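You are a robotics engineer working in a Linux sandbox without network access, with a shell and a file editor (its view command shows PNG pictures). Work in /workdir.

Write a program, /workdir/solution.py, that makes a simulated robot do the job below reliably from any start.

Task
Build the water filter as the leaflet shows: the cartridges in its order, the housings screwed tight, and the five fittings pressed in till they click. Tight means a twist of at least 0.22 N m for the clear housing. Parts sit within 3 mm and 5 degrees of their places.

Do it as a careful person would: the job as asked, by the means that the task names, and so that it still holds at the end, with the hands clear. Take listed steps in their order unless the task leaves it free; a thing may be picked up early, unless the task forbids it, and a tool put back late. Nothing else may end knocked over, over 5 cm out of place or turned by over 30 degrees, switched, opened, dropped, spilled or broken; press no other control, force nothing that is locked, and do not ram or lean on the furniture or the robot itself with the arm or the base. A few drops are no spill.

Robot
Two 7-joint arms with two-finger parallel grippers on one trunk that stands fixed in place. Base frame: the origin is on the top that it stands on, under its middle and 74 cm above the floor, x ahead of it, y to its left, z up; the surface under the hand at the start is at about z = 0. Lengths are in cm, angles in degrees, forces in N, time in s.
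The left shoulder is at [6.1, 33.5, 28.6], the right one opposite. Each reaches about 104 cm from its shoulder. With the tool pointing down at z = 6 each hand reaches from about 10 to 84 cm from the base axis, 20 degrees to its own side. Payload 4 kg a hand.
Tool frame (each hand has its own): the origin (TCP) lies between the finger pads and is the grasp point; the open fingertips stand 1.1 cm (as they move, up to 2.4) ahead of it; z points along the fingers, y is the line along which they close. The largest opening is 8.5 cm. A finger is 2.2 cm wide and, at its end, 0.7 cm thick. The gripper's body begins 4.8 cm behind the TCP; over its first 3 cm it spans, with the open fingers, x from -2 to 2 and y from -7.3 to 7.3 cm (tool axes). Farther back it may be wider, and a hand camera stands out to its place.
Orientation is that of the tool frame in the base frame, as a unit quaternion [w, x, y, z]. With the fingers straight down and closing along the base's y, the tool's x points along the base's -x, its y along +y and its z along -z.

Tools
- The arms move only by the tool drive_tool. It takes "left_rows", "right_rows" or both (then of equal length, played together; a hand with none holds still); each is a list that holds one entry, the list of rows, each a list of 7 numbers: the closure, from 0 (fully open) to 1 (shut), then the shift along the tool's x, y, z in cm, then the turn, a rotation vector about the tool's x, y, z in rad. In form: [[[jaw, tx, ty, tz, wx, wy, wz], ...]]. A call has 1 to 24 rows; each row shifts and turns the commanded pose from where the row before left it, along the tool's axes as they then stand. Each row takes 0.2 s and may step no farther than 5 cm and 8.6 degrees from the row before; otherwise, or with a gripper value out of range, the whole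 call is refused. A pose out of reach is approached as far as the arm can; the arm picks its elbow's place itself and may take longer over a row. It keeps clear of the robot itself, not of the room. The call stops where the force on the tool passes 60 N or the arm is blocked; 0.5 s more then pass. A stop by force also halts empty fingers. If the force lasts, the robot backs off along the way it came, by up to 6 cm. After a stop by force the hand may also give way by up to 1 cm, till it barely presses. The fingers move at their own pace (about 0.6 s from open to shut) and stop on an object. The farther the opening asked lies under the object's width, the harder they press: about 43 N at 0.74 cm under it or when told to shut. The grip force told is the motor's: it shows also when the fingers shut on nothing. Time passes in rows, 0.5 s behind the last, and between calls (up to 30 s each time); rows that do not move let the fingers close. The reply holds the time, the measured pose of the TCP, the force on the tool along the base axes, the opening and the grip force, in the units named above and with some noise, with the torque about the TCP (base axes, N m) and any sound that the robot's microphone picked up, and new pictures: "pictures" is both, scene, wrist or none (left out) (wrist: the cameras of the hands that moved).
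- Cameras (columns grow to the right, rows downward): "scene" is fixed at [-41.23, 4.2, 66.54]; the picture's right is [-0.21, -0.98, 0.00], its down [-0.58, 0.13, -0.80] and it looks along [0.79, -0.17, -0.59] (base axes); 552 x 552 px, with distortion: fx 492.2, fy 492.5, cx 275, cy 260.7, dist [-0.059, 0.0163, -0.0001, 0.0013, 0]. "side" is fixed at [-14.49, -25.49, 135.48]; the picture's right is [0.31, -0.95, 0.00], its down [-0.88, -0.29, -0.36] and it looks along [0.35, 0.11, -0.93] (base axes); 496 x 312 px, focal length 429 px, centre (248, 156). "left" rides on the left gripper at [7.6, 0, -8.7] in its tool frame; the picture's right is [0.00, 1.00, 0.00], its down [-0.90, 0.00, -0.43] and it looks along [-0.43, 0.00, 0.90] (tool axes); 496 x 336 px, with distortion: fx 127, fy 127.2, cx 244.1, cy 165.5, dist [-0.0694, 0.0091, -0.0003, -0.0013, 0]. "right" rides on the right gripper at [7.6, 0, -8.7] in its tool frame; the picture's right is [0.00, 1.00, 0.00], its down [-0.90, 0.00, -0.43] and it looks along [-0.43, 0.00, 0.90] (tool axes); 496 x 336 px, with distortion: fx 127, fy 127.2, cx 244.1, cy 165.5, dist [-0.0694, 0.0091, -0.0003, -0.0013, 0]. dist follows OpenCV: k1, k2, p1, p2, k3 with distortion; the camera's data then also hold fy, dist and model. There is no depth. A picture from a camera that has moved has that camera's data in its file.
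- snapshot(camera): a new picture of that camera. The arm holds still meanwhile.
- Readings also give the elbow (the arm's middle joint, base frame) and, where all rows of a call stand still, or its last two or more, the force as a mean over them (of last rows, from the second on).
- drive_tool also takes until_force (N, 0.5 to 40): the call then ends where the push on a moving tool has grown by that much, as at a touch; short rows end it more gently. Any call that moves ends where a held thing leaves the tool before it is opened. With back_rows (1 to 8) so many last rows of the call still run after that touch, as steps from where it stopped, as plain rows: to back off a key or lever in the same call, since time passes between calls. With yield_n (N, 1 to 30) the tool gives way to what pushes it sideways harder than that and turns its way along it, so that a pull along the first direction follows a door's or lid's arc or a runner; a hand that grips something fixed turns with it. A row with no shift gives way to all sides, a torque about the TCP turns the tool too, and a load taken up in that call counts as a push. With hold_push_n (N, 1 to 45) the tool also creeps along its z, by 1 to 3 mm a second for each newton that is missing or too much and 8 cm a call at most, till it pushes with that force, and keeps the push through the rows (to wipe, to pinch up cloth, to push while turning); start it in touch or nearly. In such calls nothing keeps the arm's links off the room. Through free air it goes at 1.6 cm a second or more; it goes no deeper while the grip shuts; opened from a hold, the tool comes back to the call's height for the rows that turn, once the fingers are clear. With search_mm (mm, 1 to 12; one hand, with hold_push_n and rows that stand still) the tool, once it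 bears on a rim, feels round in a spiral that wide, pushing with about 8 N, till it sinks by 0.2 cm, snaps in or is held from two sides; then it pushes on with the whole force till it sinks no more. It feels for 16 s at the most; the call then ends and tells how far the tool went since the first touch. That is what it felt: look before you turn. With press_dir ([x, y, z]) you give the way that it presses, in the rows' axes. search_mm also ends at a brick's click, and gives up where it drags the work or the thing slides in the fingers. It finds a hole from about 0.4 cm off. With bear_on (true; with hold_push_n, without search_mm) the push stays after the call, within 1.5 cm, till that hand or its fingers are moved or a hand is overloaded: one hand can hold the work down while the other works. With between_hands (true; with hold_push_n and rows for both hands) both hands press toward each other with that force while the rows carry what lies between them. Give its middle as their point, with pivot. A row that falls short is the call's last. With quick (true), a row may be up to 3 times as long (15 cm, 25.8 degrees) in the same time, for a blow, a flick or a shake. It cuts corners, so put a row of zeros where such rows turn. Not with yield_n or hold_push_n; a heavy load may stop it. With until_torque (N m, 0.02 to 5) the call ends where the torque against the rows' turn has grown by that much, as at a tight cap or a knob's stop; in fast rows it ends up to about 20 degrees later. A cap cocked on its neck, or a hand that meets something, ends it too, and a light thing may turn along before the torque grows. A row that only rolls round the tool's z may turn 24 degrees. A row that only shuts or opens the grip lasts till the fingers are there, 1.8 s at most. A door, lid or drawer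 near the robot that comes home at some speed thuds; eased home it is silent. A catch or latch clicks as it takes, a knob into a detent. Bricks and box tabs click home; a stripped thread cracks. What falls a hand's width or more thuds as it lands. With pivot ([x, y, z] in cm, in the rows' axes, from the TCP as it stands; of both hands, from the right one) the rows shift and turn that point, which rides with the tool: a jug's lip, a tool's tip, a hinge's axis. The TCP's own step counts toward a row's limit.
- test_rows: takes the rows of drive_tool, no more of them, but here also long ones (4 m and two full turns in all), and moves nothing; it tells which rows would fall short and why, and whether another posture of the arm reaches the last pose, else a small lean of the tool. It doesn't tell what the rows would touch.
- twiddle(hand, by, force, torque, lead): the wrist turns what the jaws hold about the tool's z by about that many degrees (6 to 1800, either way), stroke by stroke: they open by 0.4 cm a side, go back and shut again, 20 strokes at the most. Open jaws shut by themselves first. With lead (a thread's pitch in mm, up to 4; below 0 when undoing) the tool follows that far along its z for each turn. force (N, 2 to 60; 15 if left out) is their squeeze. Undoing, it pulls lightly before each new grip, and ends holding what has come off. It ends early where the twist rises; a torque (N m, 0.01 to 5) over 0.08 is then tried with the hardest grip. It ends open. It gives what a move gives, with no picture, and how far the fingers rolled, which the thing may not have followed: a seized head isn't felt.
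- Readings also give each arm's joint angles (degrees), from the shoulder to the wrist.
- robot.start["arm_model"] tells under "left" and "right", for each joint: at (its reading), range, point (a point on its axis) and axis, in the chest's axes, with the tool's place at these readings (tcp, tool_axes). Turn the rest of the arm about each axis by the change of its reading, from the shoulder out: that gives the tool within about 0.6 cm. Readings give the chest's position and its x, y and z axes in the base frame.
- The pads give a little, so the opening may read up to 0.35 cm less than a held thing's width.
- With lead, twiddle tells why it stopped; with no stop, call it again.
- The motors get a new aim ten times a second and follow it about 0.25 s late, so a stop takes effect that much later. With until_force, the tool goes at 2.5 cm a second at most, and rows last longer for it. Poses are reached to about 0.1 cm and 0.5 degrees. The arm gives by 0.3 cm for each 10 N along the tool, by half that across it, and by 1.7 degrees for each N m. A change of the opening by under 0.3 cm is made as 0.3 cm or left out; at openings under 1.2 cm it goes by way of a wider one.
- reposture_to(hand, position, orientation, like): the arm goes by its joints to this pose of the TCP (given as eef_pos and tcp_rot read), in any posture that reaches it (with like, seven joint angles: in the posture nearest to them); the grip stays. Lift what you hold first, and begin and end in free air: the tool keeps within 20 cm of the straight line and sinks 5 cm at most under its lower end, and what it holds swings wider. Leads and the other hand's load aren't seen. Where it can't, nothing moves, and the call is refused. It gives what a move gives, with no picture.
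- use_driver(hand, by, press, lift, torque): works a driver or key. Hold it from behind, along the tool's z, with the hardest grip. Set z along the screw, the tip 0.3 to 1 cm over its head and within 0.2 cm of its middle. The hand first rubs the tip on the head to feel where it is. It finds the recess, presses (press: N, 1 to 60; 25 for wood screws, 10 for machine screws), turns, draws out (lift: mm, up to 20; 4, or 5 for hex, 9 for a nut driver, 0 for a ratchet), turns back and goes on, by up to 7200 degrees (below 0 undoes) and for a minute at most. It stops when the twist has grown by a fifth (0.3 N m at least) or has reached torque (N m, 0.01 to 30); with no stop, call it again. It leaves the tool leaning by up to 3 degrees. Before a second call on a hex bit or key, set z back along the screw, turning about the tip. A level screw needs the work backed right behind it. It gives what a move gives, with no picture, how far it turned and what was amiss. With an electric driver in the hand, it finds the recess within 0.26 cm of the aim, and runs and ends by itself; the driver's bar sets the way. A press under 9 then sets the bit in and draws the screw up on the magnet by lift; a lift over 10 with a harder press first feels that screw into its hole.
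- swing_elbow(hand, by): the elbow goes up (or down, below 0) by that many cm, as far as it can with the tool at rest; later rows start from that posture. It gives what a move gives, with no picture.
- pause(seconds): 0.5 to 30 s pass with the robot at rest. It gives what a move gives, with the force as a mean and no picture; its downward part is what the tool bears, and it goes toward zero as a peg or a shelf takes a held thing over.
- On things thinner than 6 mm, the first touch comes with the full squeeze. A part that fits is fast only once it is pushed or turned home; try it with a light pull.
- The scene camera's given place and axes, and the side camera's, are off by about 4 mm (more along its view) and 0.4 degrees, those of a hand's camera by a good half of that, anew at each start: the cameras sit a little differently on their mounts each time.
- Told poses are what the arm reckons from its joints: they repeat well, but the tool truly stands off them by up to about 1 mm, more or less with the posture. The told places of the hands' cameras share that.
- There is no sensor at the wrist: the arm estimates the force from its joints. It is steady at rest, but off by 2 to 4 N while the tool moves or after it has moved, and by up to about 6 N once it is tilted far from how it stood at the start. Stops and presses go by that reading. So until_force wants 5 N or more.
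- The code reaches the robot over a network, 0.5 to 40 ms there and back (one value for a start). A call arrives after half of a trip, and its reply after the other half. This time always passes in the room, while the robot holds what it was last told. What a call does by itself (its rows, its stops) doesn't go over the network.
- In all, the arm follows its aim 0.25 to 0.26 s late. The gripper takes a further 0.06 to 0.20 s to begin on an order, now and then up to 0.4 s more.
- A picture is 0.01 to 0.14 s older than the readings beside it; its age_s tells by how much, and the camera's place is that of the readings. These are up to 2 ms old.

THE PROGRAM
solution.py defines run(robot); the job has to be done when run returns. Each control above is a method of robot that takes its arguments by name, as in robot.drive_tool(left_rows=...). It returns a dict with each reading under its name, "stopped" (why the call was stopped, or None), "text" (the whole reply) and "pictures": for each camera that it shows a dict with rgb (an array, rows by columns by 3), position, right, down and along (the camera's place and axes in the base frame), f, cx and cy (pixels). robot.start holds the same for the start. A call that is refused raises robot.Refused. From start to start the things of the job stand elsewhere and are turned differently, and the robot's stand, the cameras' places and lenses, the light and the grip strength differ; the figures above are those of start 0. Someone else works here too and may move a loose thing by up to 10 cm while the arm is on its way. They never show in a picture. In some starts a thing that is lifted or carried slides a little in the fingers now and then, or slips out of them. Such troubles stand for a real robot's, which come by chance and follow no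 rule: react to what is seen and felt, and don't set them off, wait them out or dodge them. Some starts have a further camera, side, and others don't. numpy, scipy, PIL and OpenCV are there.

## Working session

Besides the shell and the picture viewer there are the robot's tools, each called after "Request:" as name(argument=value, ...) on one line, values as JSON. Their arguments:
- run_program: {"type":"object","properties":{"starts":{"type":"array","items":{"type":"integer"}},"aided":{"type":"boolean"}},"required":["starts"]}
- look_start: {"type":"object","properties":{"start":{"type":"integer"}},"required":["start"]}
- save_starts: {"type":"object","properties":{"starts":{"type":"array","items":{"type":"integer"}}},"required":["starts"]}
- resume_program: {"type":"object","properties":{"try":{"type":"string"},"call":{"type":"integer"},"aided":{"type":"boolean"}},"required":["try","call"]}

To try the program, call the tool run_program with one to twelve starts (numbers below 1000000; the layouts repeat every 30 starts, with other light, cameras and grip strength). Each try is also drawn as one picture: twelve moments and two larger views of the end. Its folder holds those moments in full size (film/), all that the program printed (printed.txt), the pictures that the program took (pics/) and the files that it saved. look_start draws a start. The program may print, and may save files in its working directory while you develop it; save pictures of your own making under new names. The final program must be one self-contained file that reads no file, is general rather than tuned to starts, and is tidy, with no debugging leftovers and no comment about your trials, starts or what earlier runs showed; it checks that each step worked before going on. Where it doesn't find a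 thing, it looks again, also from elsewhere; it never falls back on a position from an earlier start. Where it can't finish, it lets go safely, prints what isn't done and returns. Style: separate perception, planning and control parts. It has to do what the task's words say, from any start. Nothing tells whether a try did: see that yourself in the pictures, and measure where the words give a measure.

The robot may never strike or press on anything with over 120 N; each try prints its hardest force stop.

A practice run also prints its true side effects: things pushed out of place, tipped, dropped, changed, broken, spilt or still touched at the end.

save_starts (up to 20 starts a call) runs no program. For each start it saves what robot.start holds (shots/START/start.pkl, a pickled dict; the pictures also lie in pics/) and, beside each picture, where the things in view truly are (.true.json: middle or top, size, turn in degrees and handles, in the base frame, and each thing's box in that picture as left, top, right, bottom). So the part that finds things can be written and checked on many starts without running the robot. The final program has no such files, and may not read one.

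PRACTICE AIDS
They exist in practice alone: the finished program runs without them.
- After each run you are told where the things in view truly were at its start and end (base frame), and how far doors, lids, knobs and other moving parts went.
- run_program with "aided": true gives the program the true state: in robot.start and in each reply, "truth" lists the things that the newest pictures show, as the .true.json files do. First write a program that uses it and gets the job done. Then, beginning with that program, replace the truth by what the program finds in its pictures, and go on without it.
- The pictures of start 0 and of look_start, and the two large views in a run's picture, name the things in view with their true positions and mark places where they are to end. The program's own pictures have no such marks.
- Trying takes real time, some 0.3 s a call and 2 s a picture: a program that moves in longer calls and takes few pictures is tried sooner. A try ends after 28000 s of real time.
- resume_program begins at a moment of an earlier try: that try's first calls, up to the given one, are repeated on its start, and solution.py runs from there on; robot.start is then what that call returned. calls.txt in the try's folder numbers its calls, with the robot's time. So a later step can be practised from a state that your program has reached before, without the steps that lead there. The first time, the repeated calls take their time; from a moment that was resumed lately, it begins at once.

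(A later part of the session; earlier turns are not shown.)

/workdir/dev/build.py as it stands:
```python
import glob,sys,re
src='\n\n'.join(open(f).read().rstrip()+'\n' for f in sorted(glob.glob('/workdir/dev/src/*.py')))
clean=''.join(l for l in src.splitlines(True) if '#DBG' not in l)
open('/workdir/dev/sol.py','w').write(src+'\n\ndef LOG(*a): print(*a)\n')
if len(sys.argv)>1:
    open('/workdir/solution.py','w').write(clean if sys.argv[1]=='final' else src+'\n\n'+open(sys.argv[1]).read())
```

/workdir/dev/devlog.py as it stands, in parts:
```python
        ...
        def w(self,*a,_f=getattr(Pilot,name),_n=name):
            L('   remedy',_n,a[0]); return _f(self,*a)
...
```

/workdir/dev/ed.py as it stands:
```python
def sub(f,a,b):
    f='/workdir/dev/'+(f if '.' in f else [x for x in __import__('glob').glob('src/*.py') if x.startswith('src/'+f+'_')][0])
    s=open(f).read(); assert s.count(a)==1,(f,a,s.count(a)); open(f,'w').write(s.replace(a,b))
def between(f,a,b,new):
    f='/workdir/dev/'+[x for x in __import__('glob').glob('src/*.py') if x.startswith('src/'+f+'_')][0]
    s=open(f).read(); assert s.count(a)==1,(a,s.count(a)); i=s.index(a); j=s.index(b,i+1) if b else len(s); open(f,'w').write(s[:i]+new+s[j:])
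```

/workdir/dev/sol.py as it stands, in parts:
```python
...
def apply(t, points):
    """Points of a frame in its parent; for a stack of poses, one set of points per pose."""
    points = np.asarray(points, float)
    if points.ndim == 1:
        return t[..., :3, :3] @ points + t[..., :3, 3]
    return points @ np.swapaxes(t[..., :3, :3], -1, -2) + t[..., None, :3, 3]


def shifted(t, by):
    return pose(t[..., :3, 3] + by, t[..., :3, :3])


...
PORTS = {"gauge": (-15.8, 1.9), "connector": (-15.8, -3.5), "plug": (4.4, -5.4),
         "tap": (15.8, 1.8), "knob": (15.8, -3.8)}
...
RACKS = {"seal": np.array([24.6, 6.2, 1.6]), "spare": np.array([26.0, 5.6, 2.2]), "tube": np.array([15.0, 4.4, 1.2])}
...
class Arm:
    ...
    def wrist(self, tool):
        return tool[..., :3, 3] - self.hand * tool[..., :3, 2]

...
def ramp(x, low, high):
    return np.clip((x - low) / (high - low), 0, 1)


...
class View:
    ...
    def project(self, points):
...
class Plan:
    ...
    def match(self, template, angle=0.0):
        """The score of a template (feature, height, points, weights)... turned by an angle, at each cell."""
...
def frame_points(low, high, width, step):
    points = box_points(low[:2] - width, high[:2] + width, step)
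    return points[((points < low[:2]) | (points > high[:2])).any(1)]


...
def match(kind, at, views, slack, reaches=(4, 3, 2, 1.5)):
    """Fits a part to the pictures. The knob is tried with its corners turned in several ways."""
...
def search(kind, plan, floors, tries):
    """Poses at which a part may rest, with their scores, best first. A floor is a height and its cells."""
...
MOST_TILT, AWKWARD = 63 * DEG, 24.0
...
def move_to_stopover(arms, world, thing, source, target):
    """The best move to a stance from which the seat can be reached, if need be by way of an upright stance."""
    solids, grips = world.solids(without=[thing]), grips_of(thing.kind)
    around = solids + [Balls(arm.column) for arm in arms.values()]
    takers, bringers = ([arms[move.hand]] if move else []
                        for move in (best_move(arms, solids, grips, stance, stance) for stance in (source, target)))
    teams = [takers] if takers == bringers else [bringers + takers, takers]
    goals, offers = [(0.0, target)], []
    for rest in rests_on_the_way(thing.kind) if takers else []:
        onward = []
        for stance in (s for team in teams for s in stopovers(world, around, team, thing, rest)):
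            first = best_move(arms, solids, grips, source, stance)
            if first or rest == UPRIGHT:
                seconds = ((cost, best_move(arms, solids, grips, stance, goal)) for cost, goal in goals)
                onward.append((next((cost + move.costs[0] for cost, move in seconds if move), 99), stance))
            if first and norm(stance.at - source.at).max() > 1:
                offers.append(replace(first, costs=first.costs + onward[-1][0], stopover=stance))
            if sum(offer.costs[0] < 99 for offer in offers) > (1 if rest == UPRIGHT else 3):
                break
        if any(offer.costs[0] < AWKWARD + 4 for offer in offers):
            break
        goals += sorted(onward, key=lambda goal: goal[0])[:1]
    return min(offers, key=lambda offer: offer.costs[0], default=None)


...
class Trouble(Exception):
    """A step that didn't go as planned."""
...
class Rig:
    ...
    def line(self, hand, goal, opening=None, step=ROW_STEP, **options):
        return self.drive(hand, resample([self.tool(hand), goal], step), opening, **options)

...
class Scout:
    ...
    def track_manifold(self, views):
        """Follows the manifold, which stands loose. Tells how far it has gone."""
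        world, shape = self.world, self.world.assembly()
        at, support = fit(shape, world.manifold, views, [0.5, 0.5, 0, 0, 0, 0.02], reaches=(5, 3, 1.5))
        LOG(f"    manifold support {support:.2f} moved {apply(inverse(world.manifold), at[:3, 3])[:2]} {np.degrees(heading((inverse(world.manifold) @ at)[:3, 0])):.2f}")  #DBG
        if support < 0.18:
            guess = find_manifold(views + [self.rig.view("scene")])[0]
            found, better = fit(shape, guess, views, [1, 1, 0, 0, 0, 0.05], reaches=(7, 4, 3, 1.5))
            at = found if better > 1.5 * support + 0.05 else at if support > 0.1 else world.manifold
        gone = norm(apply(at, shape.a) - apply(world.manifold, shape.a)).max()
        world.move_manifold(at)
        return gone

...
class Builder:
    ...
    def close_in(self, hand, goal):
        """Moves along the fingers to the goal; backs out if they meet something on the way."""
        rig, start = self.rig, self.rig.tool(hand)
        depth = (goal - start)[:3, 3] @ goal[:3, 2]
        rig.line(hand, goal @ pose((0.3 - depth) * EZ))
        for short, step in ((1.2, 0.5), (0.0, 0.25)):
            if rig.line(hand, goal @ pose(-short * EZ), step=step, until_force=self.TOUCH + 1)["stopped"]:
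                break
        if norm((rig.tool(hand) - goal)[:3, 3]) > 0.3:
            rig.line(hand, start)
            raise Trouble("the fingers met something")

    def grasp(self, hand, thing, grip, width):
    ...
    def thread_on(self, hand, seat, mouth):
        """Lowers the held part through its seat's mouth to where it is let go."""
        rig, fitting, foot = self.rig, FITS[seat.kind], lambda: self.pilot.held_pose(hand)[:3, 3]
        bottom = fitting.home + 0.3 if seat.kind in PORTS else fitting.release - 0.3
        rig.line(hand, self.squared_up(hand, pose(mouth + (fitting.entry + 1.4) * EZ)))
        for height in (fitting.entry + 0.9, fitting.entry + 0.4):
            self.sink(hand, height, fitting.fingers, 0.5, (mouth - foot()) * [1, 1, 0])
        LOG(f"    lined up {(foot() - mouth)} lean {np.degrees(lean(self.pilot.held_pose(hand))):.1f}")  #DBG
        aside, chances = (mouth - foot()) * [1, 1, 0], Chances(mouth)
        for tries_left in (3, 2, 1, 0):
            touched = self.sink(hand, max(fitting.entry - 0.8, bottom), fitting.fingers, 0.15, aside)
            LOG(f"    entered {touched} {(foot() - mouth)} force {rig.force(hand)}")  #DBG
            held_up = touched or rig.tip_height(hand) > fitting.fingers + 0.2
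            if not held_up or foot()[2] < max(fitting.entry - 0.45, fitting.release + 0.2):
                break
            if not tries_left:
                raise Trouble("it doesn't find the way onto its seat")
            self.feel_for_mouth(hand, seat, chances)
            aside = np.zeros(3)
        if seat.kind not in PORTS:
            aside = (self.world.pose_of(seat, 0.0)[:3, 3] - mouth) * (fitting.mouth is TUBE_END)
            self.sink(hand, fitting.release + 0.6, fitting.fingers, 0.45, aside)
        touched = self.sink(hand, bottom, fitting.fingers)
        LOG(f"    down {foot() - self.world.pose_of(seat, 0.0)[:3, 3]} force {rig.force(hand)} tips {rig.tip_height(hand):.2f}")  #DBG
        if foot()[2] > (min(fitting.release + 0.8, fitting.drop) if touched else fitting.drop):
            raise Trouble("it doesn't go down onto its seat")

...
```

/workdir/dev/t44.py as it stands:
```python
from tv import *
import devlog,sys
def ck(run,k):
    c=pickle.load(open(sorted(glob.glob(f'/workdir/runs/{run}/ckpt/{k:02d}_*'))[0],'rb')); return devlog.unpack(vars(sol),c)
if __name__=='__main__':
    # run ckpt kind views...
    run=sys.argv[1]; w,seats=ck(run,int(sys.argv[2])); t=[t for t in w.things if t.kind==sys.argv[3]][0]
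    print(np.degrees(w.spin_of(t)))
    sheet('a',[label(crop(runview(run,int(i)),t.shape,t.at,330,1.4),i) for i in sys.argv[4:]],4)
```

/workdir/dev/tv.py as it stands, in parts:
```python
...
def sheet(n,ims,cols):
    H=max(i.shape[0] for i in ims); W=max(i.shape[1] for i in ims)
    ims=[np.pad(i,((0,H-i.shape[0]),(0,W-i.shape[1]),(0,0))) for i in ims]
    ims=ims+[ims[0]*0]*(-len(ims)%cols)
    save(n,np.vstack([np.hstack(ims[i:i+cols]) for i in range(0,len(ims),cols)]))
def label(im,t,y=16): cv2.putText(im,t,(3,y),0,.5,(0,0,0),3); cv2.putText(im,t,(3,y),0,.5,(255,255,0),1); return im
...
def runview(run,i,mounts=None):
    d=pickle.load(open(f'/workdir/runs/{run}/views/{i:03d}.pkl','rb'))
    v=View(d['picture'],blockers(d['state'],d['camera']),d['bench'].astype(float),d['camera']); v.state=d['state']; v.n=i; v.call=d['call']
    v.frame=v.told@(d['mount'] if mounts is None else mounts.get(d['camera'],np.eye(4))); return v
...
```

```bash
cd /workdir/dev; PYTHONPATH=. python3 - <<'E'
from ed import *
sub('fg','if sum(offer.costs[0] < 99 for offer in offers) >','if sum(offer.costs[0] < 2 * AWKWARD for offer in offers) >')
E
python3 build.py; ./lg 029_start28 800 960 s | cut -c1-160;  ./lg 029_start28 815 846 | cut -c1-160 | grep "^#"
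```

```text
press push 10 off [0.07 0.01 0.11] w 0.0 clicks 0
#801 l n1 t1353 p[26.45,18.04,10.18] F[-1.0,3.5,21.9] w0.0 heard: snap
press push 20 off [0.04 0.05 -0. ] w 0.0 clicks 1
bore covered 0.89
inspect connector score 0.24 off [-0.01 -0.09 -0. ] lean 0.0
SEAT 18 the tap call 807 t 1358 cpu 79
locate tap score 0.54 newest 0.49 lean 92 at [23.11 -33.64 1.05] moved [0.09 -0.19 0. ]
leaning 0.46 lean 96
locate tap score 0.44 newest 0.45 lean 93 at [23.13 -33.59 1.11] moved [0.03 0.05 0.07]
take tap right cost 7.2 pitch 45 width 0.7 open 2.9 via None
grasp width 0.87 of 0.70 error [-0.01 -0.04 0.01] force [-1.4 -2.2 -0.3] grip 47.9
in hand 0.18 free 0.30 change [-0.01 -0. 0.1 ] pitch -0.0 width 0.87
in hand 0.06 free 0.22 change [-0.05 0. 0.39] pitch -1.2 width 0.87
mouth support 0.16 off axis [0.12 0.07] singles [0.03 -0.03]0.01 [-0.01 -0. ]0.34 [0. 0.]0.00
lined up [0.05 -0.01 4.58] lean 0.3
#828 r n8 {uf7.0} t1394 p[30.83,-14.1,10.32] F[-2.2,-1.3,2.5] w0.87 !r8 touch; the commanded pose now lies on the row's line,as far along as the tool got
entered True [-0.03 -0.02 3.68] force [-2.2 -1.3 2.5]
#829 r n2 {uf7.0} t1396 p[30.85,-14.11,10.33] F[-1.3,-1.1,1.6] w0.87 !r2 touch; the commanded pose now lies on the row's line,as far along as the tool got
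down [0.07 -0.16 3.69] force [-1.3 -1.1 1.6] tips 7.83
remedy raise_elbow right
inspect tap score 0.05 off [-0. 0. 0.] lean 0.5
inspect tap score 0.05 off [0. 0. 0.] lean 0.8
inspect tap score 0.04 off [-0. 0. 0.] lean 0.8
confirm 0.04 against 0.11 apart 3.29 at [3.61 -2.87 -0.57] lean 34
PRINT the tap: it isn't on its seat
locate tap score 0.27 newest 0.36 lean 84 at [33.46 2.35 3.54] moved [0.14 -1.29 -2.21]
leaning 0.23 lean 86
locate tap score 0.20 newest 0.05 lean 82 at [33.48 2.77 3.43] moved [0.02 0.42 -0.11]
leaning 0.25 lean 83
locate tap score 0.19 newest 0.12 lean 82 at [32.22 -0.25 4.01] moved [-1.24 -2.59 0.47]
leaning 0.18 lean 91
locate tap score 0.13 newest 0.11 lean 91 at [32.98 5.38 2.92] moved [-0.48 3.04 -0.62]
tumble tap 0.22 at [26.52 -16.04 7.26] lean 123
PRINT the tap: the part is no longer where it was
locate tap score 0.39 newest 0.52 lean 99 at [22.42 -14.91 1.06] moved [-2.15 0.56 -3.06]
PRINT the tap: no grip is free
leaning 0.25 lean 88
locate tap score 0.21 newest 0.24 lean 99 at [22.46 -15.04 1.03] moved [0.04 -0.12 -0.03]
leaning 0.29 lean 97
locate tap score 0.21 newest 0.32 lean 94 at [22.7 -16.34 1.09] moved [0.28 -1.43 0.03]
remedy raise_elbow left
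PRINT the tap: the part is no longer where it was
locate tap score 0.22 newest 0.28 lean 90 at [26.21 -16.59 2.83] moved [-0.28 -0.53 -0.9 ]
leaning 0.23 lean 80
locate tap score 0.20 newest 0.10 lean 86 at [25.71 -15.55 3.09] moved [-0.5 1.05 0.26]
leaning 0.18 lean 75
locate tap score 0.15 newest 0.33 lean 75 at [24.98 -17.61 0.76] moved [-1.23 -1.02 -2.07]
leaning 0.13 lean 90
locate tap score 0.11 newest 0.09 lean 76 at [24.68 -17.6 0.91] moved [-1.53 -1.01 -1.92]
tumble tap 0.42 at [21.5 -15.48 2.78] lean 114
PRINT the tap: the part is no longer where it was
locate tap score 0.42 newest 0.39 lean 114 at [21.62 -15.37 2.78] moved [0.13 0.11 -0. ]
remedy raise_elbow left
leaning 0.42 lean 113
locate tap score 0.47 newest 0.56 lean 114 at [21.62 -15.45 2.85] moved [-0.01 -0.08 0.07]
take tap left cost 12.7 pitch 105 width 2.2 open 4.4 via [43.6 54.1 1.25]
grasp width 2.45 of 2.20 error [0.02 0.01 0.02] force [-0.2 -0.6 -1.5] grip 47.9
in hand 0.36 free 0.36 change [-0. 0. -0.] pitch -0.0 width 2.45
remedy raise_elbow left
locate tap score 0.49 newest 0.44 lean 92 at [39.87 48.81 1.37] moved [0.17 0.43 0. ]
leaning 0.60 lean 96
locate tap score 0.49 newest 0.50 lean 94 at [39.84 48.68 1.33] moved [-0.03 -0.12 -0.04]
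take tap left cost 11.8 pitch 60 width 2.2 open 4.4 via None
grasp width 2.48 of 2.20 error [0. -0.04 -0.06] force [0.4 -2.3 -2.1] grip 48.3
remedy raise_elbow left
remedy reposture left
remedy raise_elbow left
in hand 0.23 free 0.23 change [0. 0. -0.] pitch -0.0 width 2.48
in hand 0.22 free 0.22 change [0. 0. 0.] pitch -0.0 width 2.48
mouth support 0.53 off axis [0.02 0.03] singles [0.01 0.07]0.69 [0.06 -0.04]0.95 [-0.18 -0.12]0.72
#815 r n5 {uf8.0} t1377 p[22.01,-35.02,2.88] F[-0.7,-2.7,0.5] w2.88
#816 r n1 t1378 p[22.0,-35.01,2.87] F[-1.4,-2.2,-0.3] w0.87
#817 r n4 t1380 p[22.03,-35.05,7.44] F[-2.2,-3.0,-1.0] w0.87
#818 r n6 t1382 p[26.65,-18.65,12.28] F[-0.6,-1.8,0.7] w0.87
#819 view 149 right
#820 r n11 t1385 p[35.05,-16.24,11.24] F[-0.9,-2.4,2.6] w0.87
#821 view 150 right
#822 r n13 t1388 p[30.8,-13.56,17.31] F[-0.6,-1.9,0.2] w0.87
#823 r n3 t1389 p[30.47,-13.99,12.54] F[-1.1,-1.3,2.3] w0.87
#824 view 151 right
#825 r n1 t1390 p[30.93,-14.07,12.29] F[-0.6,-1.3,-0.4] w0.87
#826 r n2 {uf7.0} t1391 p[30.83,-14.13,11.71] F[-2.9,-1.2,1.0] w0.87
#827 r n1 {uf7.0} t1392 p[30.91,-14.09,11.22] F[-0.4,-1.1,0.6] w0.87
#828 r n8 {uf7.0} t1394 p[30.83,-14.1,10.32] F[-2.2,-1.3,2.5] w0.87 !r8 touch; the commanded pose now lies on the row's line,as far along as the tool got
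#829 r n2 {uf7.0} t1396 p[30.85,-14.11,10.33] F[-1.3,-1.1,1.6] w0.87 !r2 touch; the commanded pose now lies on the row's line,as far along as the tool got
#830 r n1 t1396 p[30.85,-14.11,10.32] F[-1.4,-1.1,1.1] w2.36
#831 r n3 t1398 p[33.94,-14.36,13.3] F[-0.9,-1.3,1.1] w2.36
#832 swing r n0 {'by': 3.7052737220894087} t1399 p[33.94,-14.36,13.3] F[-3.1,-1.1,1.4] w2.33
#833 r n6 t1402 p[36.64,-11.32,12.75] F[-2.3,-0.4,1.1] w2.36
#834 view 152 right
#835 r n6 t1404 p[32.32,-7.83,16.04] F[1.2,0.6,-0.3] w2.36
#836 view 153 right
#837 r n4 t1406 p[33.61,-16.97,16.88] F[0.5,1.4,0.0] w2.36
#838 view 154 right
#839 r n8 t1409 p[36.0,-19.8,12.38] F[-0.9,0.2,2.0] w2.36
#840 view 155 right
#841 r n3 t1413 p[35.66,-22.49,14.84] F[-1.3,-0.8,1.0] w2.36
#842 view 156 right
#843 r n7 t1416 p[26.11,-12.83,16.69] F[0.5,0.0,-0.3] w2.33
#844 view 157 right
#845 l n6 t1425 p[40.91,4.62,11.57] F[0.3,-1.2,-0.1] w4.43
#846 view 158 left
```

```bash
cd /workdir/dev; python3 - <<'E'
from t44 import *
run='029_start28'
ims=[]
for i in (149,150,151,152):
    v=runview(run,i); im=np.clip(v.colour*120,0,255).astype(np.uint8)[40:336,100:400]; ims.append(label(cv2.resize(im,None,fx=1.7,fy=1.7,interpolation=cv2.INTER_CUBIC),str(i)))
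sheet('a',ims,2)
E
```

```text
(no output)
```

View /workdir/v/a.png

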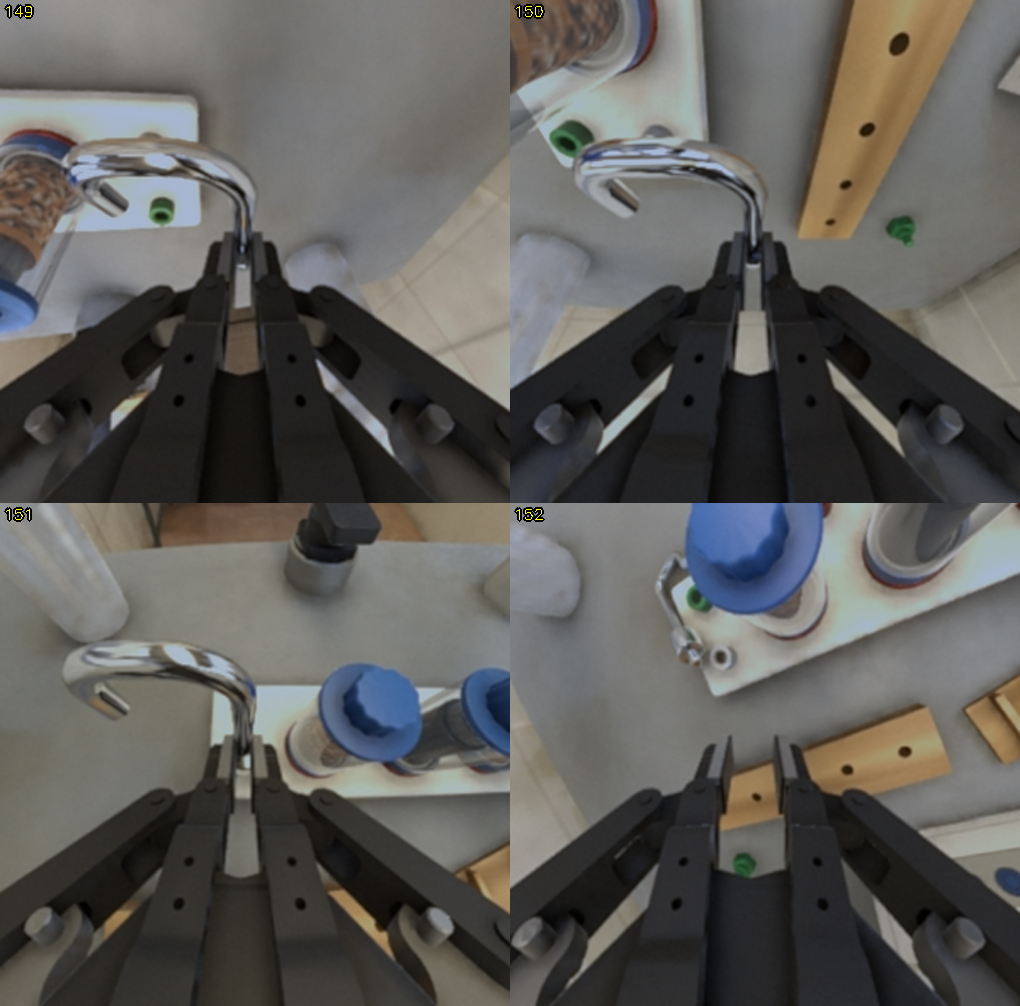

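```bash
cd /workdir/dev; cat > t63.py <<'E'
import re,glob,collections
R=collections.defaultdict(list)
for f in sorted(glob.glob('/workdir/runs/02[89]_*/log.txt')):
    L=open(f).read().split('\n'); 
    for i,l in enumerate(L):
        m=re.match(r'SEAT (\d+)',l)
        if m: k=int(m[1])
        m=re.search(r'take (\w+) (\w+) cost [\d.]+ pitch (\d+) width ([\d.]+)',l)
        if m: tk=m[1]; how=f'p{m[3]}w{float(m[4]):.1f}'
        m=re.search(r'mouth support ([\d.]+)',l)
        if m: ms=m[1]
        m=re.search(r' down \[(.*?)\] force .* tips ([\d.]+)',l)
        if m and k>=15:
            z=float(m[1].split()[2]); t='touch' in L[i-1] or 'as much as' in L[i-1] or ('entered True' in L[i-1])
            nxt=[x for x in L[i:i+45] if 'PRINT' in x or 'SEAT' in x][:1]
            bad=bool(nxt) and 'PRINT' in nxt[0] and 'built' not in nxt[0]
            R[tk].append((z,f"{z:.2f}{'t' if t else ''}"+(f"({f.split('/')[3][-2:]} {how} m{ms} tips{m[2]})" if z>3.45 or bad else '')+('X' if bad else '')))
for k in R: print(k,' '.join(s for z,s in sorted(R[k])))
E
python3 t63.py
```

```text
plug 2.99(16 p60w1.8 m0.68 tips4.20)X 3.02 3.08 3.13 3.21 3.29 3.30 3.31 3.31 3.36 3.37(15 p0w1.8 m0.61 tips4.55)X 3.38 3.38 3.38 3.39 3.39 3.43 3.48(28 p60w1.8 m0.81 tips4.28) 3.48(43 p60w1.8 m0.63 tips4.32) 3.52(45 p60w1.8 m0.84 tips4.35) 3.54(29 p60w1.8 m0.67 tips4.25) 3.57(25 p60w1.8 m0.65 tips4.31)
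gauge 2.82 3.10 3.13 3.24 3.25 3.26 3.26 3.26 3.27 3.27 3.28 3.28 3.33 3.34 3.34 3.35 3.35 3.35 3.36 3.38 3.38 3.41
connector 2.94 3.00 3.05 3.16 3.17 3.20 3.26 3.26 3.27 3.28 3.28 3.29 3.31 3.32 3.33 3.33 3.34 3.34 3.35 3.37 3.38 3.47(14 p60w2.2 m0.60 tips4.38)
tap 2.83 2.96 3.01 3.07 3.11(43 p60w2.2 m0.58 tips4.35)X 3.15 3.21 3.21 3.24 3.25 3.26 3.26 3.27 3.28 3.30 3.31 3.34 3.36 3.43 3.53(22 p45w2.2 m0.45 tips4.61) 3.56(26 p45w0.7 m0.63 tips7.17) 3.69t(28 p45w0.7 m0.16 tips7.83)X
knob 2.80(17 p30w3.1 m0.67 tips3.91)X 2.93 3.06 3.11 3.14 3.15(16 p15w3.1 m0.62 tips4.35)X 3.26 3.28 3.28 3.29 3.29 3.29 3.30 3.31 3.31(27 p0w3.1 m0.54 tips5.47)X 3.32 3.32 3.34 3.35 3.40 3.42(15 p15w3.1 m0.45 tips4.31)X 3.63(12 p45w3.1 m0.48 tips4.38)
```

```bash
cd /workdir/dev; PYTHONPATH=. python3 - <<'E'
from ed import *
sub('j','''        for tries_left in (3, 2, 1, 0):''','''        inside = fitting.home + 0.5 if seat.kind in PORTS else max(fitting.entry - 0.45, fitting.release + 0.2)
        for tries_left in (3, 2, 1, 0):''')
sub('j','''            if not held_up or foot()[2] < max(fitting.entry - 0.45, fitting.release + 0.2):
''','''            if not held_up or foot()[2] < inside + 0.25 * (seat.kind in PORTS and not touched):
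''')
sub('i','''            at = found
        return at[:3, 3]''','''            at = shifted(at, ramp(support, 0.1, 0.3) * (found - at)[:3, 3])
        return at[:3, 3]''')
E
python3 build.py; grep -h "take tap" /workdir/runs/02[89]*/log.txt | awk '{print $7,$9}' | sort | uniq -c; ./lg 029_start49 915 950 | cut -c1-160; ./lg 029_start24 555 580 qp | cut -c1-170
```

```text
      1 105 0.7
      1 105 2.2
      9 45 0.7
      8 45 2.2
      4 60 0.7
      4 60 2.2
      2 90 2.2
#915 l n8 {uf7.0} t1572 p[24.18,17.77,10.5] F[0.4,0.4,-0.9] w0.0 !r8 touch; the commanded pose now lies on the row's line,as far along as the tool got
press push 0 off [0.01 -0.06 0.13] w 0.0 clicks 0
#916 l n1 t1573 p[24.19,17.78,10.47] F[0.1,0.6,9.9] w0.0
press push 11 off [0.02 -0.05 0.1 ] w 0.0 clicks 0
#917 l n1 t1573 p[24.19,17.77,10.43] F[0.8,0.0,23.2] w0.0
press push 24 off [0.02 -0.06 0.06] w 0.0 clicks 0
#918 l n1 t1574 p[24.14,17.79,10.31] F[0.3,-0.3,30.2] w0.0 heard: snap
press push 31 off [-0.03 -0.04 -0.06] w 0.0 clicks 1
#919 l n1 t1575 p[23.95,18.02,10.53] F[2.0,-1.9,0.1] w0.0
#920 l n1 t1576 p[23.98,17.91,11.54] F[1.8,-0.1,-0.6] w0.0
#921 l n3 t1577 p[24.95,17.7,15.47] F[0.1,0.9,-1.2] w0.0
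#922 l n3 t1578 p[26.48,24.21,13.29] F[-0.2,-1.8,1.7] w0.0
#923 view 167 left
bore covered 1.00
inspect connector score 0.61 off [0.08 0.02 -0. ] lean 0.0
#924 pause r n0 {'seconds': 0.5} t1579 p[47.56,-14.34,35.92] F[-1.6,0.8,1.4] w3.8
SEAT 18 the tap call 924 t 1579 cpu 105
#925 r n7 t1586 p[41.04,-11.89,6.9] F[-1.1,0.2,-0.4] w2.93
#926 view 168 right
locate tap score 0.32 newest 0.29 lean 80 at [38.09 -4.79 1.16] moved [-0.1 -0.04 -0. ]
#927 r n7 t1590 p[39.95,-33.51,17.08] F[-1.6,1.0,-0.5] w2.93
#928 l n15 t1593 p[39.65,-3.43,6.69] F[1.2,1.4,-0.3] w1.6
#929 view 169 left
leaning 0.41 lean 79
locate tap score 0.38 newest 0.46 lean 79 at [38.11 -4.86 1.01] moved [0.02 -0.07 -0.15]
take tap left cost 11.7 pitch 45 width 0.7 open 1.6 via None
#930 l n1 t1596 p[39.4,-3.52,6.51] F[0.4,0.1,-0.1] w1.6
#931 l n7 {uf8.0} t1598 p[38.73,-5.25,4.09] F[2.1,3.0,1.2] w1.6
#932 l n5 {uf8.0} t1599 p[38.74,-5.5,4.09] F[0.7,1.4,0.5] w1.6 !r4 touch; the commanded pose now lies on the row's line,as far along as the tool got
#933 l n1 t1600 p[39.69,-3.3,6.57] F[-0.3,2.7,-0.5] w1.6
PRINT the tap: the fingers met something
#934 r n5 t1602 p[46.55,-46.83,30.91] F[-1.7,0.5,0.9] w2.93
#935 r n2 t1603 p[47.69,-52.99,36.0] F[-0.7,0.6,0.9] w2.93
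#936 l n11 t1606 p[35.08,-11.94,6.81] F[0.9,1.3,0.5] w2.89
#937 view 170 left
locate tap score 0.38 newest 0.34 lean 79 at [38.52 -4.73 1.01] moved [0.41 0.13 0. ]
#938 l n12 t1611 p[60.57,19.26,40.31] F[1.5,-0.4,-1.0] w2.89
#939 l n5 t1612 p[63.56,33.48,53.74] F[0.8,0.9,-0.2] w2.89
#940 r n14 t1616 p[39.39,-5.6,7.5] F[-0.5,0.6,-0.3] w4.41
#941 view 171 right
leaning 0.38 lean 76
locate tap score 0.34 newest 0.28 lean 77 at [38.57 -4.64 1.06] moved [0.05 0.1 0.05]
take tap right cost 15.2 pitch 45 width 2.2 open 4.4 via None
#942 r n1 t1618 p[39.1,-5.74,7.33] F[-0.7,-1.6,-1.5] w4.41
#943 r n8 {uf8.0} t1621 p[38.17,-7.35,4.21] F[-0.4,0.7,4.8] w4.41
#944 r n6 {uf8.0} t1622 p[38.15,-7.44,4.21] F[-1.8,0.0,2.0] w4.41 !r4 touch; the commanded pose now lies on the row's line,as far along as the tool got
#945 r n1 t1623 p[39.39,-5.55,7.32] F[-0.3,-0.7,-0.3] w4.41
PRINT the tap: the fingers met something
#946 r n12 t1627 p[62.66,-31.79,49.76] F[-1.4,1.1,-0.1] w4.41
#947 r n1 t1628 p[63.06,-33.42,54.06] F[-1.9,0.7,-0.1] w4.41
#948 l n16 t1632 p[46.1,-3.67,6.85] F[0.0,1.1,-0.4] w2.89
#949 view 172 left
locate tap score 0.48 newest 0.43 lean 77 at [38.46 -4.7 1.06] moved [-0.12 -0.06 -0. ]
#950 l n6 t1634 p[40.12,-2.14,8.39] F[0.1,2.2,0.3] w2.89
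#555 repos l n0 {'position': [16.07739865774789,-15.556141118684318,17.508923914902],'orientation': [np.float64(6.374306959975745e-06),np.float64(-0.1304133532661729),np.
remedy detour left
remedy clear_way left
#556 r n1 t790 p[57.73,-57.59,54.0] F[1.7,-0.4,0.6] w4.63 q[-4,14,32,59,-12,74,8]
path cost 54.5 rows 1 miss 0.07 qerr 0.3 swivel 12 cpu 51
remedy clear_way left
#557 r n1 t791 p[57.6,-57.63,53.92] F[1.8,-0.1,0.7] w4.63 q[-5,14,32,60,-13,74,8]
path cost 41.3 rows 1 miss 0.11 qerr 0.5 swivel 11 cpu 51
remedy clear_way left
#558 l n1 t791 p[16.34,-15.69,17.07] F[-0.9,0.0,-1.2] w5.59 q[55,39,-39,87,26,64,65]
path cost 0.4 rows 1 miss 0.08 qerr 0.3 swivel 26 cpu 52
remedy clear_way left
#559 r n1 t792 p[57.72,-57.56,53.97] F[1.3,0.0,0.7] w4.63 q[-4,14,32,60,-13,74,8]
path cost 64.2 rows 1 miss 0.08 qerr 0.4 swivel 11 cpu 52
remedy reposture left
#560 repos l n0 {'position': [16.07739865774789,-15.556141118684318,17.508923914902],'orientation': [np.float64(6.374306959975745e-06),np.float64(-0.1304133532661729),np.
remedy clear_way left
#561 r n1 t794 p[57.7,-57.66,54.06] F[1.8,-0.3,0.5] w4.63 q[-4,14,32,59,-13,74,8]
path cost 64.2 rows 1 miss 0.08 qerr 0.3 swivel 12 cpu 52
PRINT the housing of socket 1: the left hand finds no way
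remedy raise_elbow left
#562 swing l n0 {'by': 2.0671759553565394} t796 p[16.04,-15.57,17.56] F[-0.5,0.3,-0.4] w5.59 q[64,34,-24,87,15,62,74]
#563 l n4 t797 p[21.09,-24.08,8.13] F[-0.4,0.2,-0.5] w5.59 q[60,42,-18,98,14,21,66]
path cost 20.7 rows 4 miss 0.12 qerr 1.0 swivel 13 cpu 52
#564 view 101 left
locate housing score 0.43 newest 0.39 lean 0 at [20.09 -33.22 5.5 ] moved [0.06 0.06 0. ]
#565 r n1 t798 p[57.63,-57.63,53.92] F[1.6,-0.2,0.3] w4.63 q[-4,14,32,59,-12,74,8]
path cost 59.4 rows 1 miss 0.13 qerr 0.5 swivel 12 cpu 52
remedy clear_way left
#566 r n1 t799 p[57.62,-57.55,54.1] F[1.4,0.2,0.1] w4.63 q[-4,14,32,60,-13,74,8]
path cost 63.7 rows 1 miss 0.13 qerr 0.4 swivel 11 cpu 53
remedy raise_elbow left
remedy clear_way left
#567 r n1 t800 p[57.75,-57.66,53.9] F[1.5,0.5,-0.1] w4.63 q[-4,14,32,59,-12,74,8]
path cost 63.7 rows 1 miss 0.14 qerr 0.6 swivel 12 cpu 53
remedy detour left
remedy clear_way left
#568 l n10 t803 p[16.3,-15.55,16.94] F[-0.7,0.6,-0.4] w5.59 q[82,32,6,89,-3,58,0]
path cost 2.3 rows 10 miss 0.12 qerr 0.8 swivel -2 cpu 53
remedy clear_way left
#569 r n1 t804 p[57.65,-57.66,54.0] F[1.3,0.5,-0.5] w4.63 q[-4,14,32,60,-12,74,8]
path cost 64.8 rows 1 miss 0.09 qerr 0.4 swivel 11 cpu 54
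remedy reposture left
#570 repos l n0 {'position': [16.21851316906703,-16.159692648083777,17.00478673245189],'orientation': [np.float64(5.187819679996298e-05),np.float64(0.7932891143096813),np
remedy detour left
remedy clear_way left
#571 l n1 t806 p[16.29,-15.62,16.97] F[-1.2,-0.3,-0.3] w5.59 q[77,32,-1,88,1,59,-3]
path cost 0.1 rows 1 miss 0.09 qerr 0.6 swivel 2 cpu 54
remedy clear_way left
#572 r n1 t807 p[57.66,-57.54,54.08] F[0.9,0.3,-0.7] w4.63 q[-4,14,32,60,-12,74,8]
path cost 64.7 rows 1 miss 0.11 qerr 0.4 swivel 11 cpu 54
remedy reposture left
#573 repos l n0 {'position': [16.21851316906703,-16.159692648083777,17.00478673245189],'orientation': [np.float64(5.187819679996298e-05),np.float64(0.7932891143096813),np
remedy clear_way left
#574 r n1 t808 p[57.66,-57.66,53.94] F[0.8,0.0,-0.4] w4.63 q[-4,14,32,59,-12,74,8]
path cost 64.6 rows 1 miss 0.10 qerr 0.4 swivel 12 cpu 54
PRINT the housing of socket 1: the left hand finds no way
#575 l n10 t814 p[36.81,19.16,16.91] F[-0.9,0.3,0.0] w5.59 q[38,15,17,119,-6,47,7]
path cost 2.1 rows 10 miss 0.09 qerr 0.3 swivel -5 cpu 56
#576 r n14 t817 p[23.59,-26.59,9.22] F[2.0,-0.7,2.1] w7.93 q[44,42,27,118,-9,66,-100]
path cost 22.4 rows 14 miss 0.13 qerr 0.6 swivel 17 cpu 57
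#577 view 102 right
locate housing score 0.34 newest 0.31 lean 0 at [19.73 -33.19 5.5 ] moved [-0.35 0.03 -0. ]
#578 r n8 t820 p[37.01,-47.92,17.0] F[1.1,-1.0,-0.2] w7.93 q[6,18,40,118,-15,50,-72]
path cost 6.4 rows 8 miss 0.19 qerr 0.6 swivel 13 cpu 57
#579 l n13 t824 p[20.63,-29.07,12.1] F[0.0,-0.4,-2.0] w7.88 q[57,43,-19,92,-13,23,48]
path cost 7.2 rows 13 miss 0.26 qerr 1.8 swivel 14 cpu 57
#580 view 103 left
leaning 0.48 lean 2
locate housing score 0.37 newest 0.74 lean 0 at [19.92 -33.14 5.5 ] moved [0.19 0.05 0. ]
take housing left cost 4.2 pitch 30 width 5.66 open 7.9 via [43.09 42.52 -0. ]
```

```bash
cd /workdir/dev; python3 - <<'E'
from t44 import *
run='029_start49'; w,seats=ck(run,18); ims=[]
for i in (168,169,171,172):
    v=runview(run,i); im=np.clip(v.colour*120,0,255).astype(np.uint8); im=cv2.resize(im,None,fx=1.4,fy=1.4,interpolation=cv2.INTER_CUBIC)
    s=RACKS['spare']; P=apply(w.racks['spare'],np.c_[frame_points(-s/2+.1,s/2-.1,.15,.15),np.full(len(frame_points(-s/2+.1,s/2-.1,.15,.15)),s[2])])
    for x,y in (v.project(P[::3])+.5)*1.4: cv2.circle(im,(int(x),int(y)),1,(255,255,0))
    ims.append(label(im[:400,100:600],str(i)))
sheet('a',ims,2)
E
```

```text
(no output)
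```

View /workdir/v/a.png

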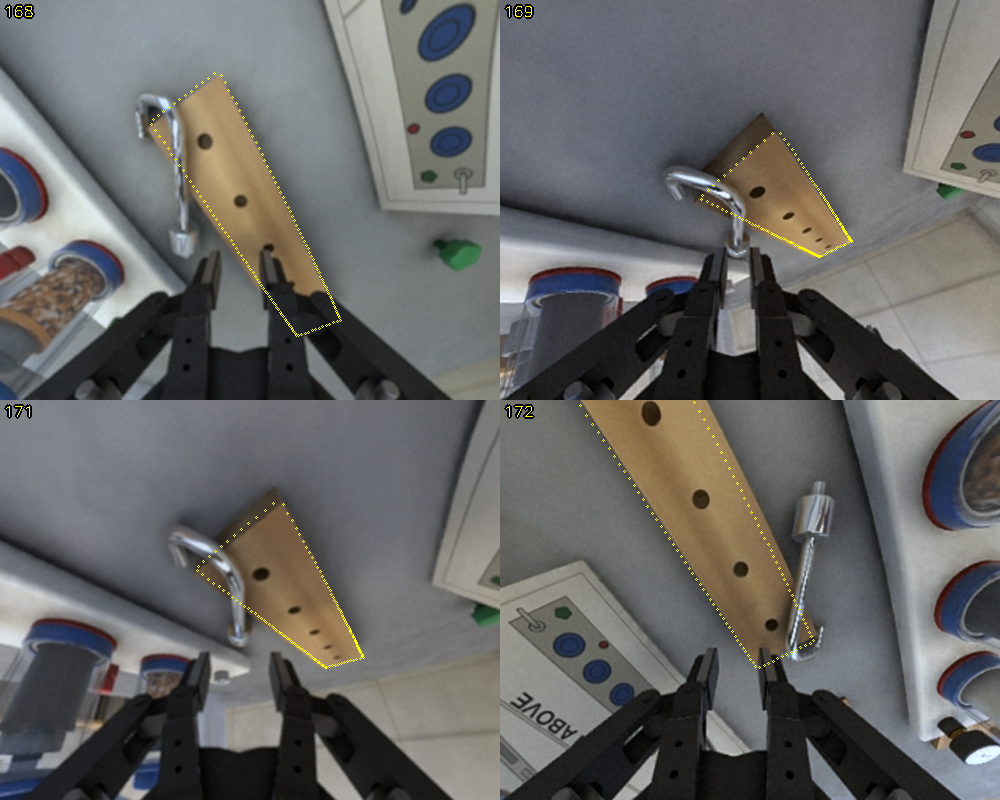

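```bash
cd /workdir/dev; PYTHONPATH=. python3 - <<'E'
from ed import *
sub('j','''            rig.line(hand, start)
            raise Trouble("the fingers met something")''','''            rig.line(hand, start)
            rig.arms[hand].dead_ends.append(rig.arms[hand].wrist(goal[None]))
            raise Trouble("the fingers met something")''')
E
python3 build.py; ./lg 029_start44 60 260 s | cut -c1-120 | grep -v "^#\|remedy" | awk '/^press/{l=$0;n++;next} {if(n){print n"x last: "l; n=0}; print}' | head -90
```

```text
in hand 0.24 free 0.72 change [0.27 -0. -0.31] pitch 0.5 width 0.64
in hand 0.62 free 0.62 change [-0. -0. -0.] pitch 0.0 width 0.64
mouth support 0.84 off axis [-0. -0.] singles [-0.01 0.01]0.90 [0.02 -0.02]0.91 [-0.04 0.02]0.74
lined up [0.02 -0.03 5.17] lean 0.3
entered False [-0. -0.01 4.88] force [1. 0.9 -0.3]
down [-0. -0.01 4.88] force [1. 0.9 -0.3] tips 4.54
8x last: press push 15 off [-0.25 -0.02 -0.08] w 5.21 clicks 0
inspect seal score 0.14 off [-0.46 -0.2 0. ] lean 0.0
21x last: press push 12 off [-0.06 -0.03 -0.03] w 5.29 clicks 0
inspect seal score 0.33 off [-0.38 0.27 0. ] lean 0.0
inspect seal score 0.34 off [-0.35 0.23 0. ] lean 0.0
inspect seal score 0.28 off [0.05 0.14 0. ] lean 0.0
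inspect seal score 0.28 off [-0.06 0.06 0. ] lean 0.0
confirm 0.28 against 0.53 apart 1.66 at [-0.06 -0.03 0.99] lean 14
PRINT the seal of socket 1: it sits askew
13x last: press push 12 off [-0.11 -0.03 0.01] w 5.24 clicks 0
inspect seal score 0.31 off [-0.46 0.32 0. ] lean 0.0
14x last: press push 12 off [-0.37 0.08 -0.01] w 5.24 clicks 0
inspect seal score 0.29 off [-0.37 0.24 0. ] lean 0.0
inspect seal score 0.33 off [-0.34 0.23 0. ] lean 0.0
inspect seal score 0.26 off [-0.06 0.07 0. ] lean 0.0
inspect seal score 0.24 off [-0.07 0.1 0. ] lean 0.0
confirm 0.24 against 0.55 apart 1.70 at [-0.03 0.02 1.04] lean 14
PRINT the seal of socket 1: it sits askew
```

```bash
cd /workdir/dev; ./lg 029_start44 60 420 s | cut -c1-120 | grep -v "remedy" | awk '/^press/{l=$0;n++;next} /^#/{next} {if(n){print n"x last: "l; n=0}; print}' | sed -n 23,70p; ./lg 029_start44 50 145 | grep "view" | tr '\n' ' '; grep -c "^ *press push" /workdir/runs/029*/log.txt; grep SEAT /workdir/runs/029_start44/log.txt | head -4; for r in /workdir/runs/029*; do echo -n "$(basename $r | tail -c3) "; awk '/^SEAT/{k=$2} k<3 && /inspect seal/{n[k]++} END{print n[0],n[1],n[2]}' $r/log.txt; done
```

```text
confirm 0.24 against 0.55 apart 1.70 at [-0.03 0.02 1.04] lean 14
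PRINT the seal of socket 1: it sits askew
21x last: press push 16 off [-0. -0.06 -0. ] w 5.29 clicks 0
inspect seal score 0.28 off [-0.36 0.24 0. ] lean 0.0
inspect seal score 0.29 off [-0.4 0.24 0. ] lean 0.0
inspect seal score 0.26 off [-0.04 0.06 0. ] lean 0.0
inspect seal score 0.25 off [-0.06 0.09 0. ] lean 0.0
confirm 0.25 against 0.53 apart 1.73 at [-0.04 -0.02 1.04] lean 15
PRINT the seal of socket 1: it sits askew
13x last: press push 13 off [-0.09 -0.07 -0. ] w 5.32 clicks 0
inspect seal score 0.32 off [-0.44 0.3 0. ] lean 0.0
17x last: press push 15 off [-0.28 0.32 0.11] w 5.21 clicks 0
inspect seal score 0.40 off [-0.2 0.27 0. ] lean 0.0
SEAT 1 the seal of socket 2 call 345 t 481 cpu 50
locate seal score 0.64 newest 0.59 lean 0 at [44.03 29.28 1.85] moved [-0.04 -0.02 0. ]
leaning 0.78 lean 0
locate seal score 0.64 newest 0.59 lean 0 at [44.02 29.26 1.85] moved [-0.01 -0.02 0. ]
take seal left cost 4.5 pitch 0 width 0.65 open 2.2 via None
grasp width 0.64 of 0.65 error [-0.05 -0.03 0.06] force [1.7 -0.5 0.7] grip 52.8
in hand 0.47 free 0.47 change [-0. 0. -0.] pitch -0.0 width 0.64
in hand 0.41 free 0.63 change [-0.13 0. -0.01] pitch -2.7 width 0.64
mouth support 0.85 off axis [-0. -0.] singles [-0.02 0.02]0.89 [0.01 -0.01]0.87 [0.07 -0.01]0.87
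lined up [-0.01 0.08 5.25] lean 0.2
entered False [0.04 -0.02 4.57] force [1.3 -1.5 0.6]
down [0.04 -0.02 4.57] force [1.3 -1.5 0.6] tips 4.50
9x last: press push 12 off [0.06 -0.04 -0.06] w 5.24 clicks 0
inspect seal score 0.55 off [-0. -0.07 0. ] lean 0.0
SEAT 2 the seal of socket 3 call 397 t 546 cpu 52
locate seal score 0.60 newest 0.54 lean 0 at [44.49 19.78 1.85] moved [-0.42 -0.48 0. ]
leaning 0.77 lean 1
locate seal score 0.63 newest 0.61 lean 0 at [44.46 19.78 1.85] moved [-0.03 0. 0. ]
take seal left cost 4.5 pitch 0 width 0.65 open 2.2 via None
grasp width 0.64 of 0.65 error [0.08 -0. 0.05] force [-0.3 -0.3 0.6] grip 52.9
in hand 0.61 free 0.61 change [-0. -0. -0.] pitch -0.0 width 0.64
in hand 0.56 free 0.56 change [0. -0. 0.] pitch -0.0 width 0.64
mouth support 0.89 off axis [-0. 0.] singles [-0.01 0.01]0.96 [0.01 -0.01]0.85 [0.03 -0.01]0.91
lined up [-0.01 -0.06 5.21] lean 0.4
entered False [0.02 0.07 4.52] force [1.2 -0.4 -1.9]
down [0.03 0.08 4.52] force [1.2 -0.4 -1.9] tips 4.51
#51 view 22 left #59 view 23 left #61 view 24 left #63 view 25 left #87 view 26 left #136 view 27 left #138 view 28 left #140 view 29 left #142 view 30 left /workdir/runs/029_start24/log.txt:46
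/workdir/runs/029_start25/log.txt:53
/workdir/runs/029_start26/log.txt:48
/workdir/runs/029_start27/log.txt:45
/workdir/runs/029_start28/log.txt:47
/workdir/runs/029_start29/log.txt:44
/workdir/runs/029_start43/log.txt:51
/workdir/runs/029_start44/log.txt:143
/workdir/runs/029_start45/log.txt:46
/workdir/runs/029_start46/log.txt:53
/workdir/runs/029_start47/log.txt:41
/workdir/runs/029_start49/log.txt:47
SEAT 0 the seal of socket 1 call 47 t 94 cpu 27
SEAT 1 the seal of socket 2 call 345 t 481 cpu 50
SEAT 2 the seal of socket 3 call 397 t 546 cpu 52
SEAT 3 the tube of socket 1 call 437 t 588 cpu 54
24 1 1 1
25 1 1 1
26 1 1 1
27 1 1 1
28 1 1 1
29 1 1 1
43 1 2 1
44 16 1 1
45 1 1 1
46 2 1 1
47 1 1 1
49 1 1 1
```

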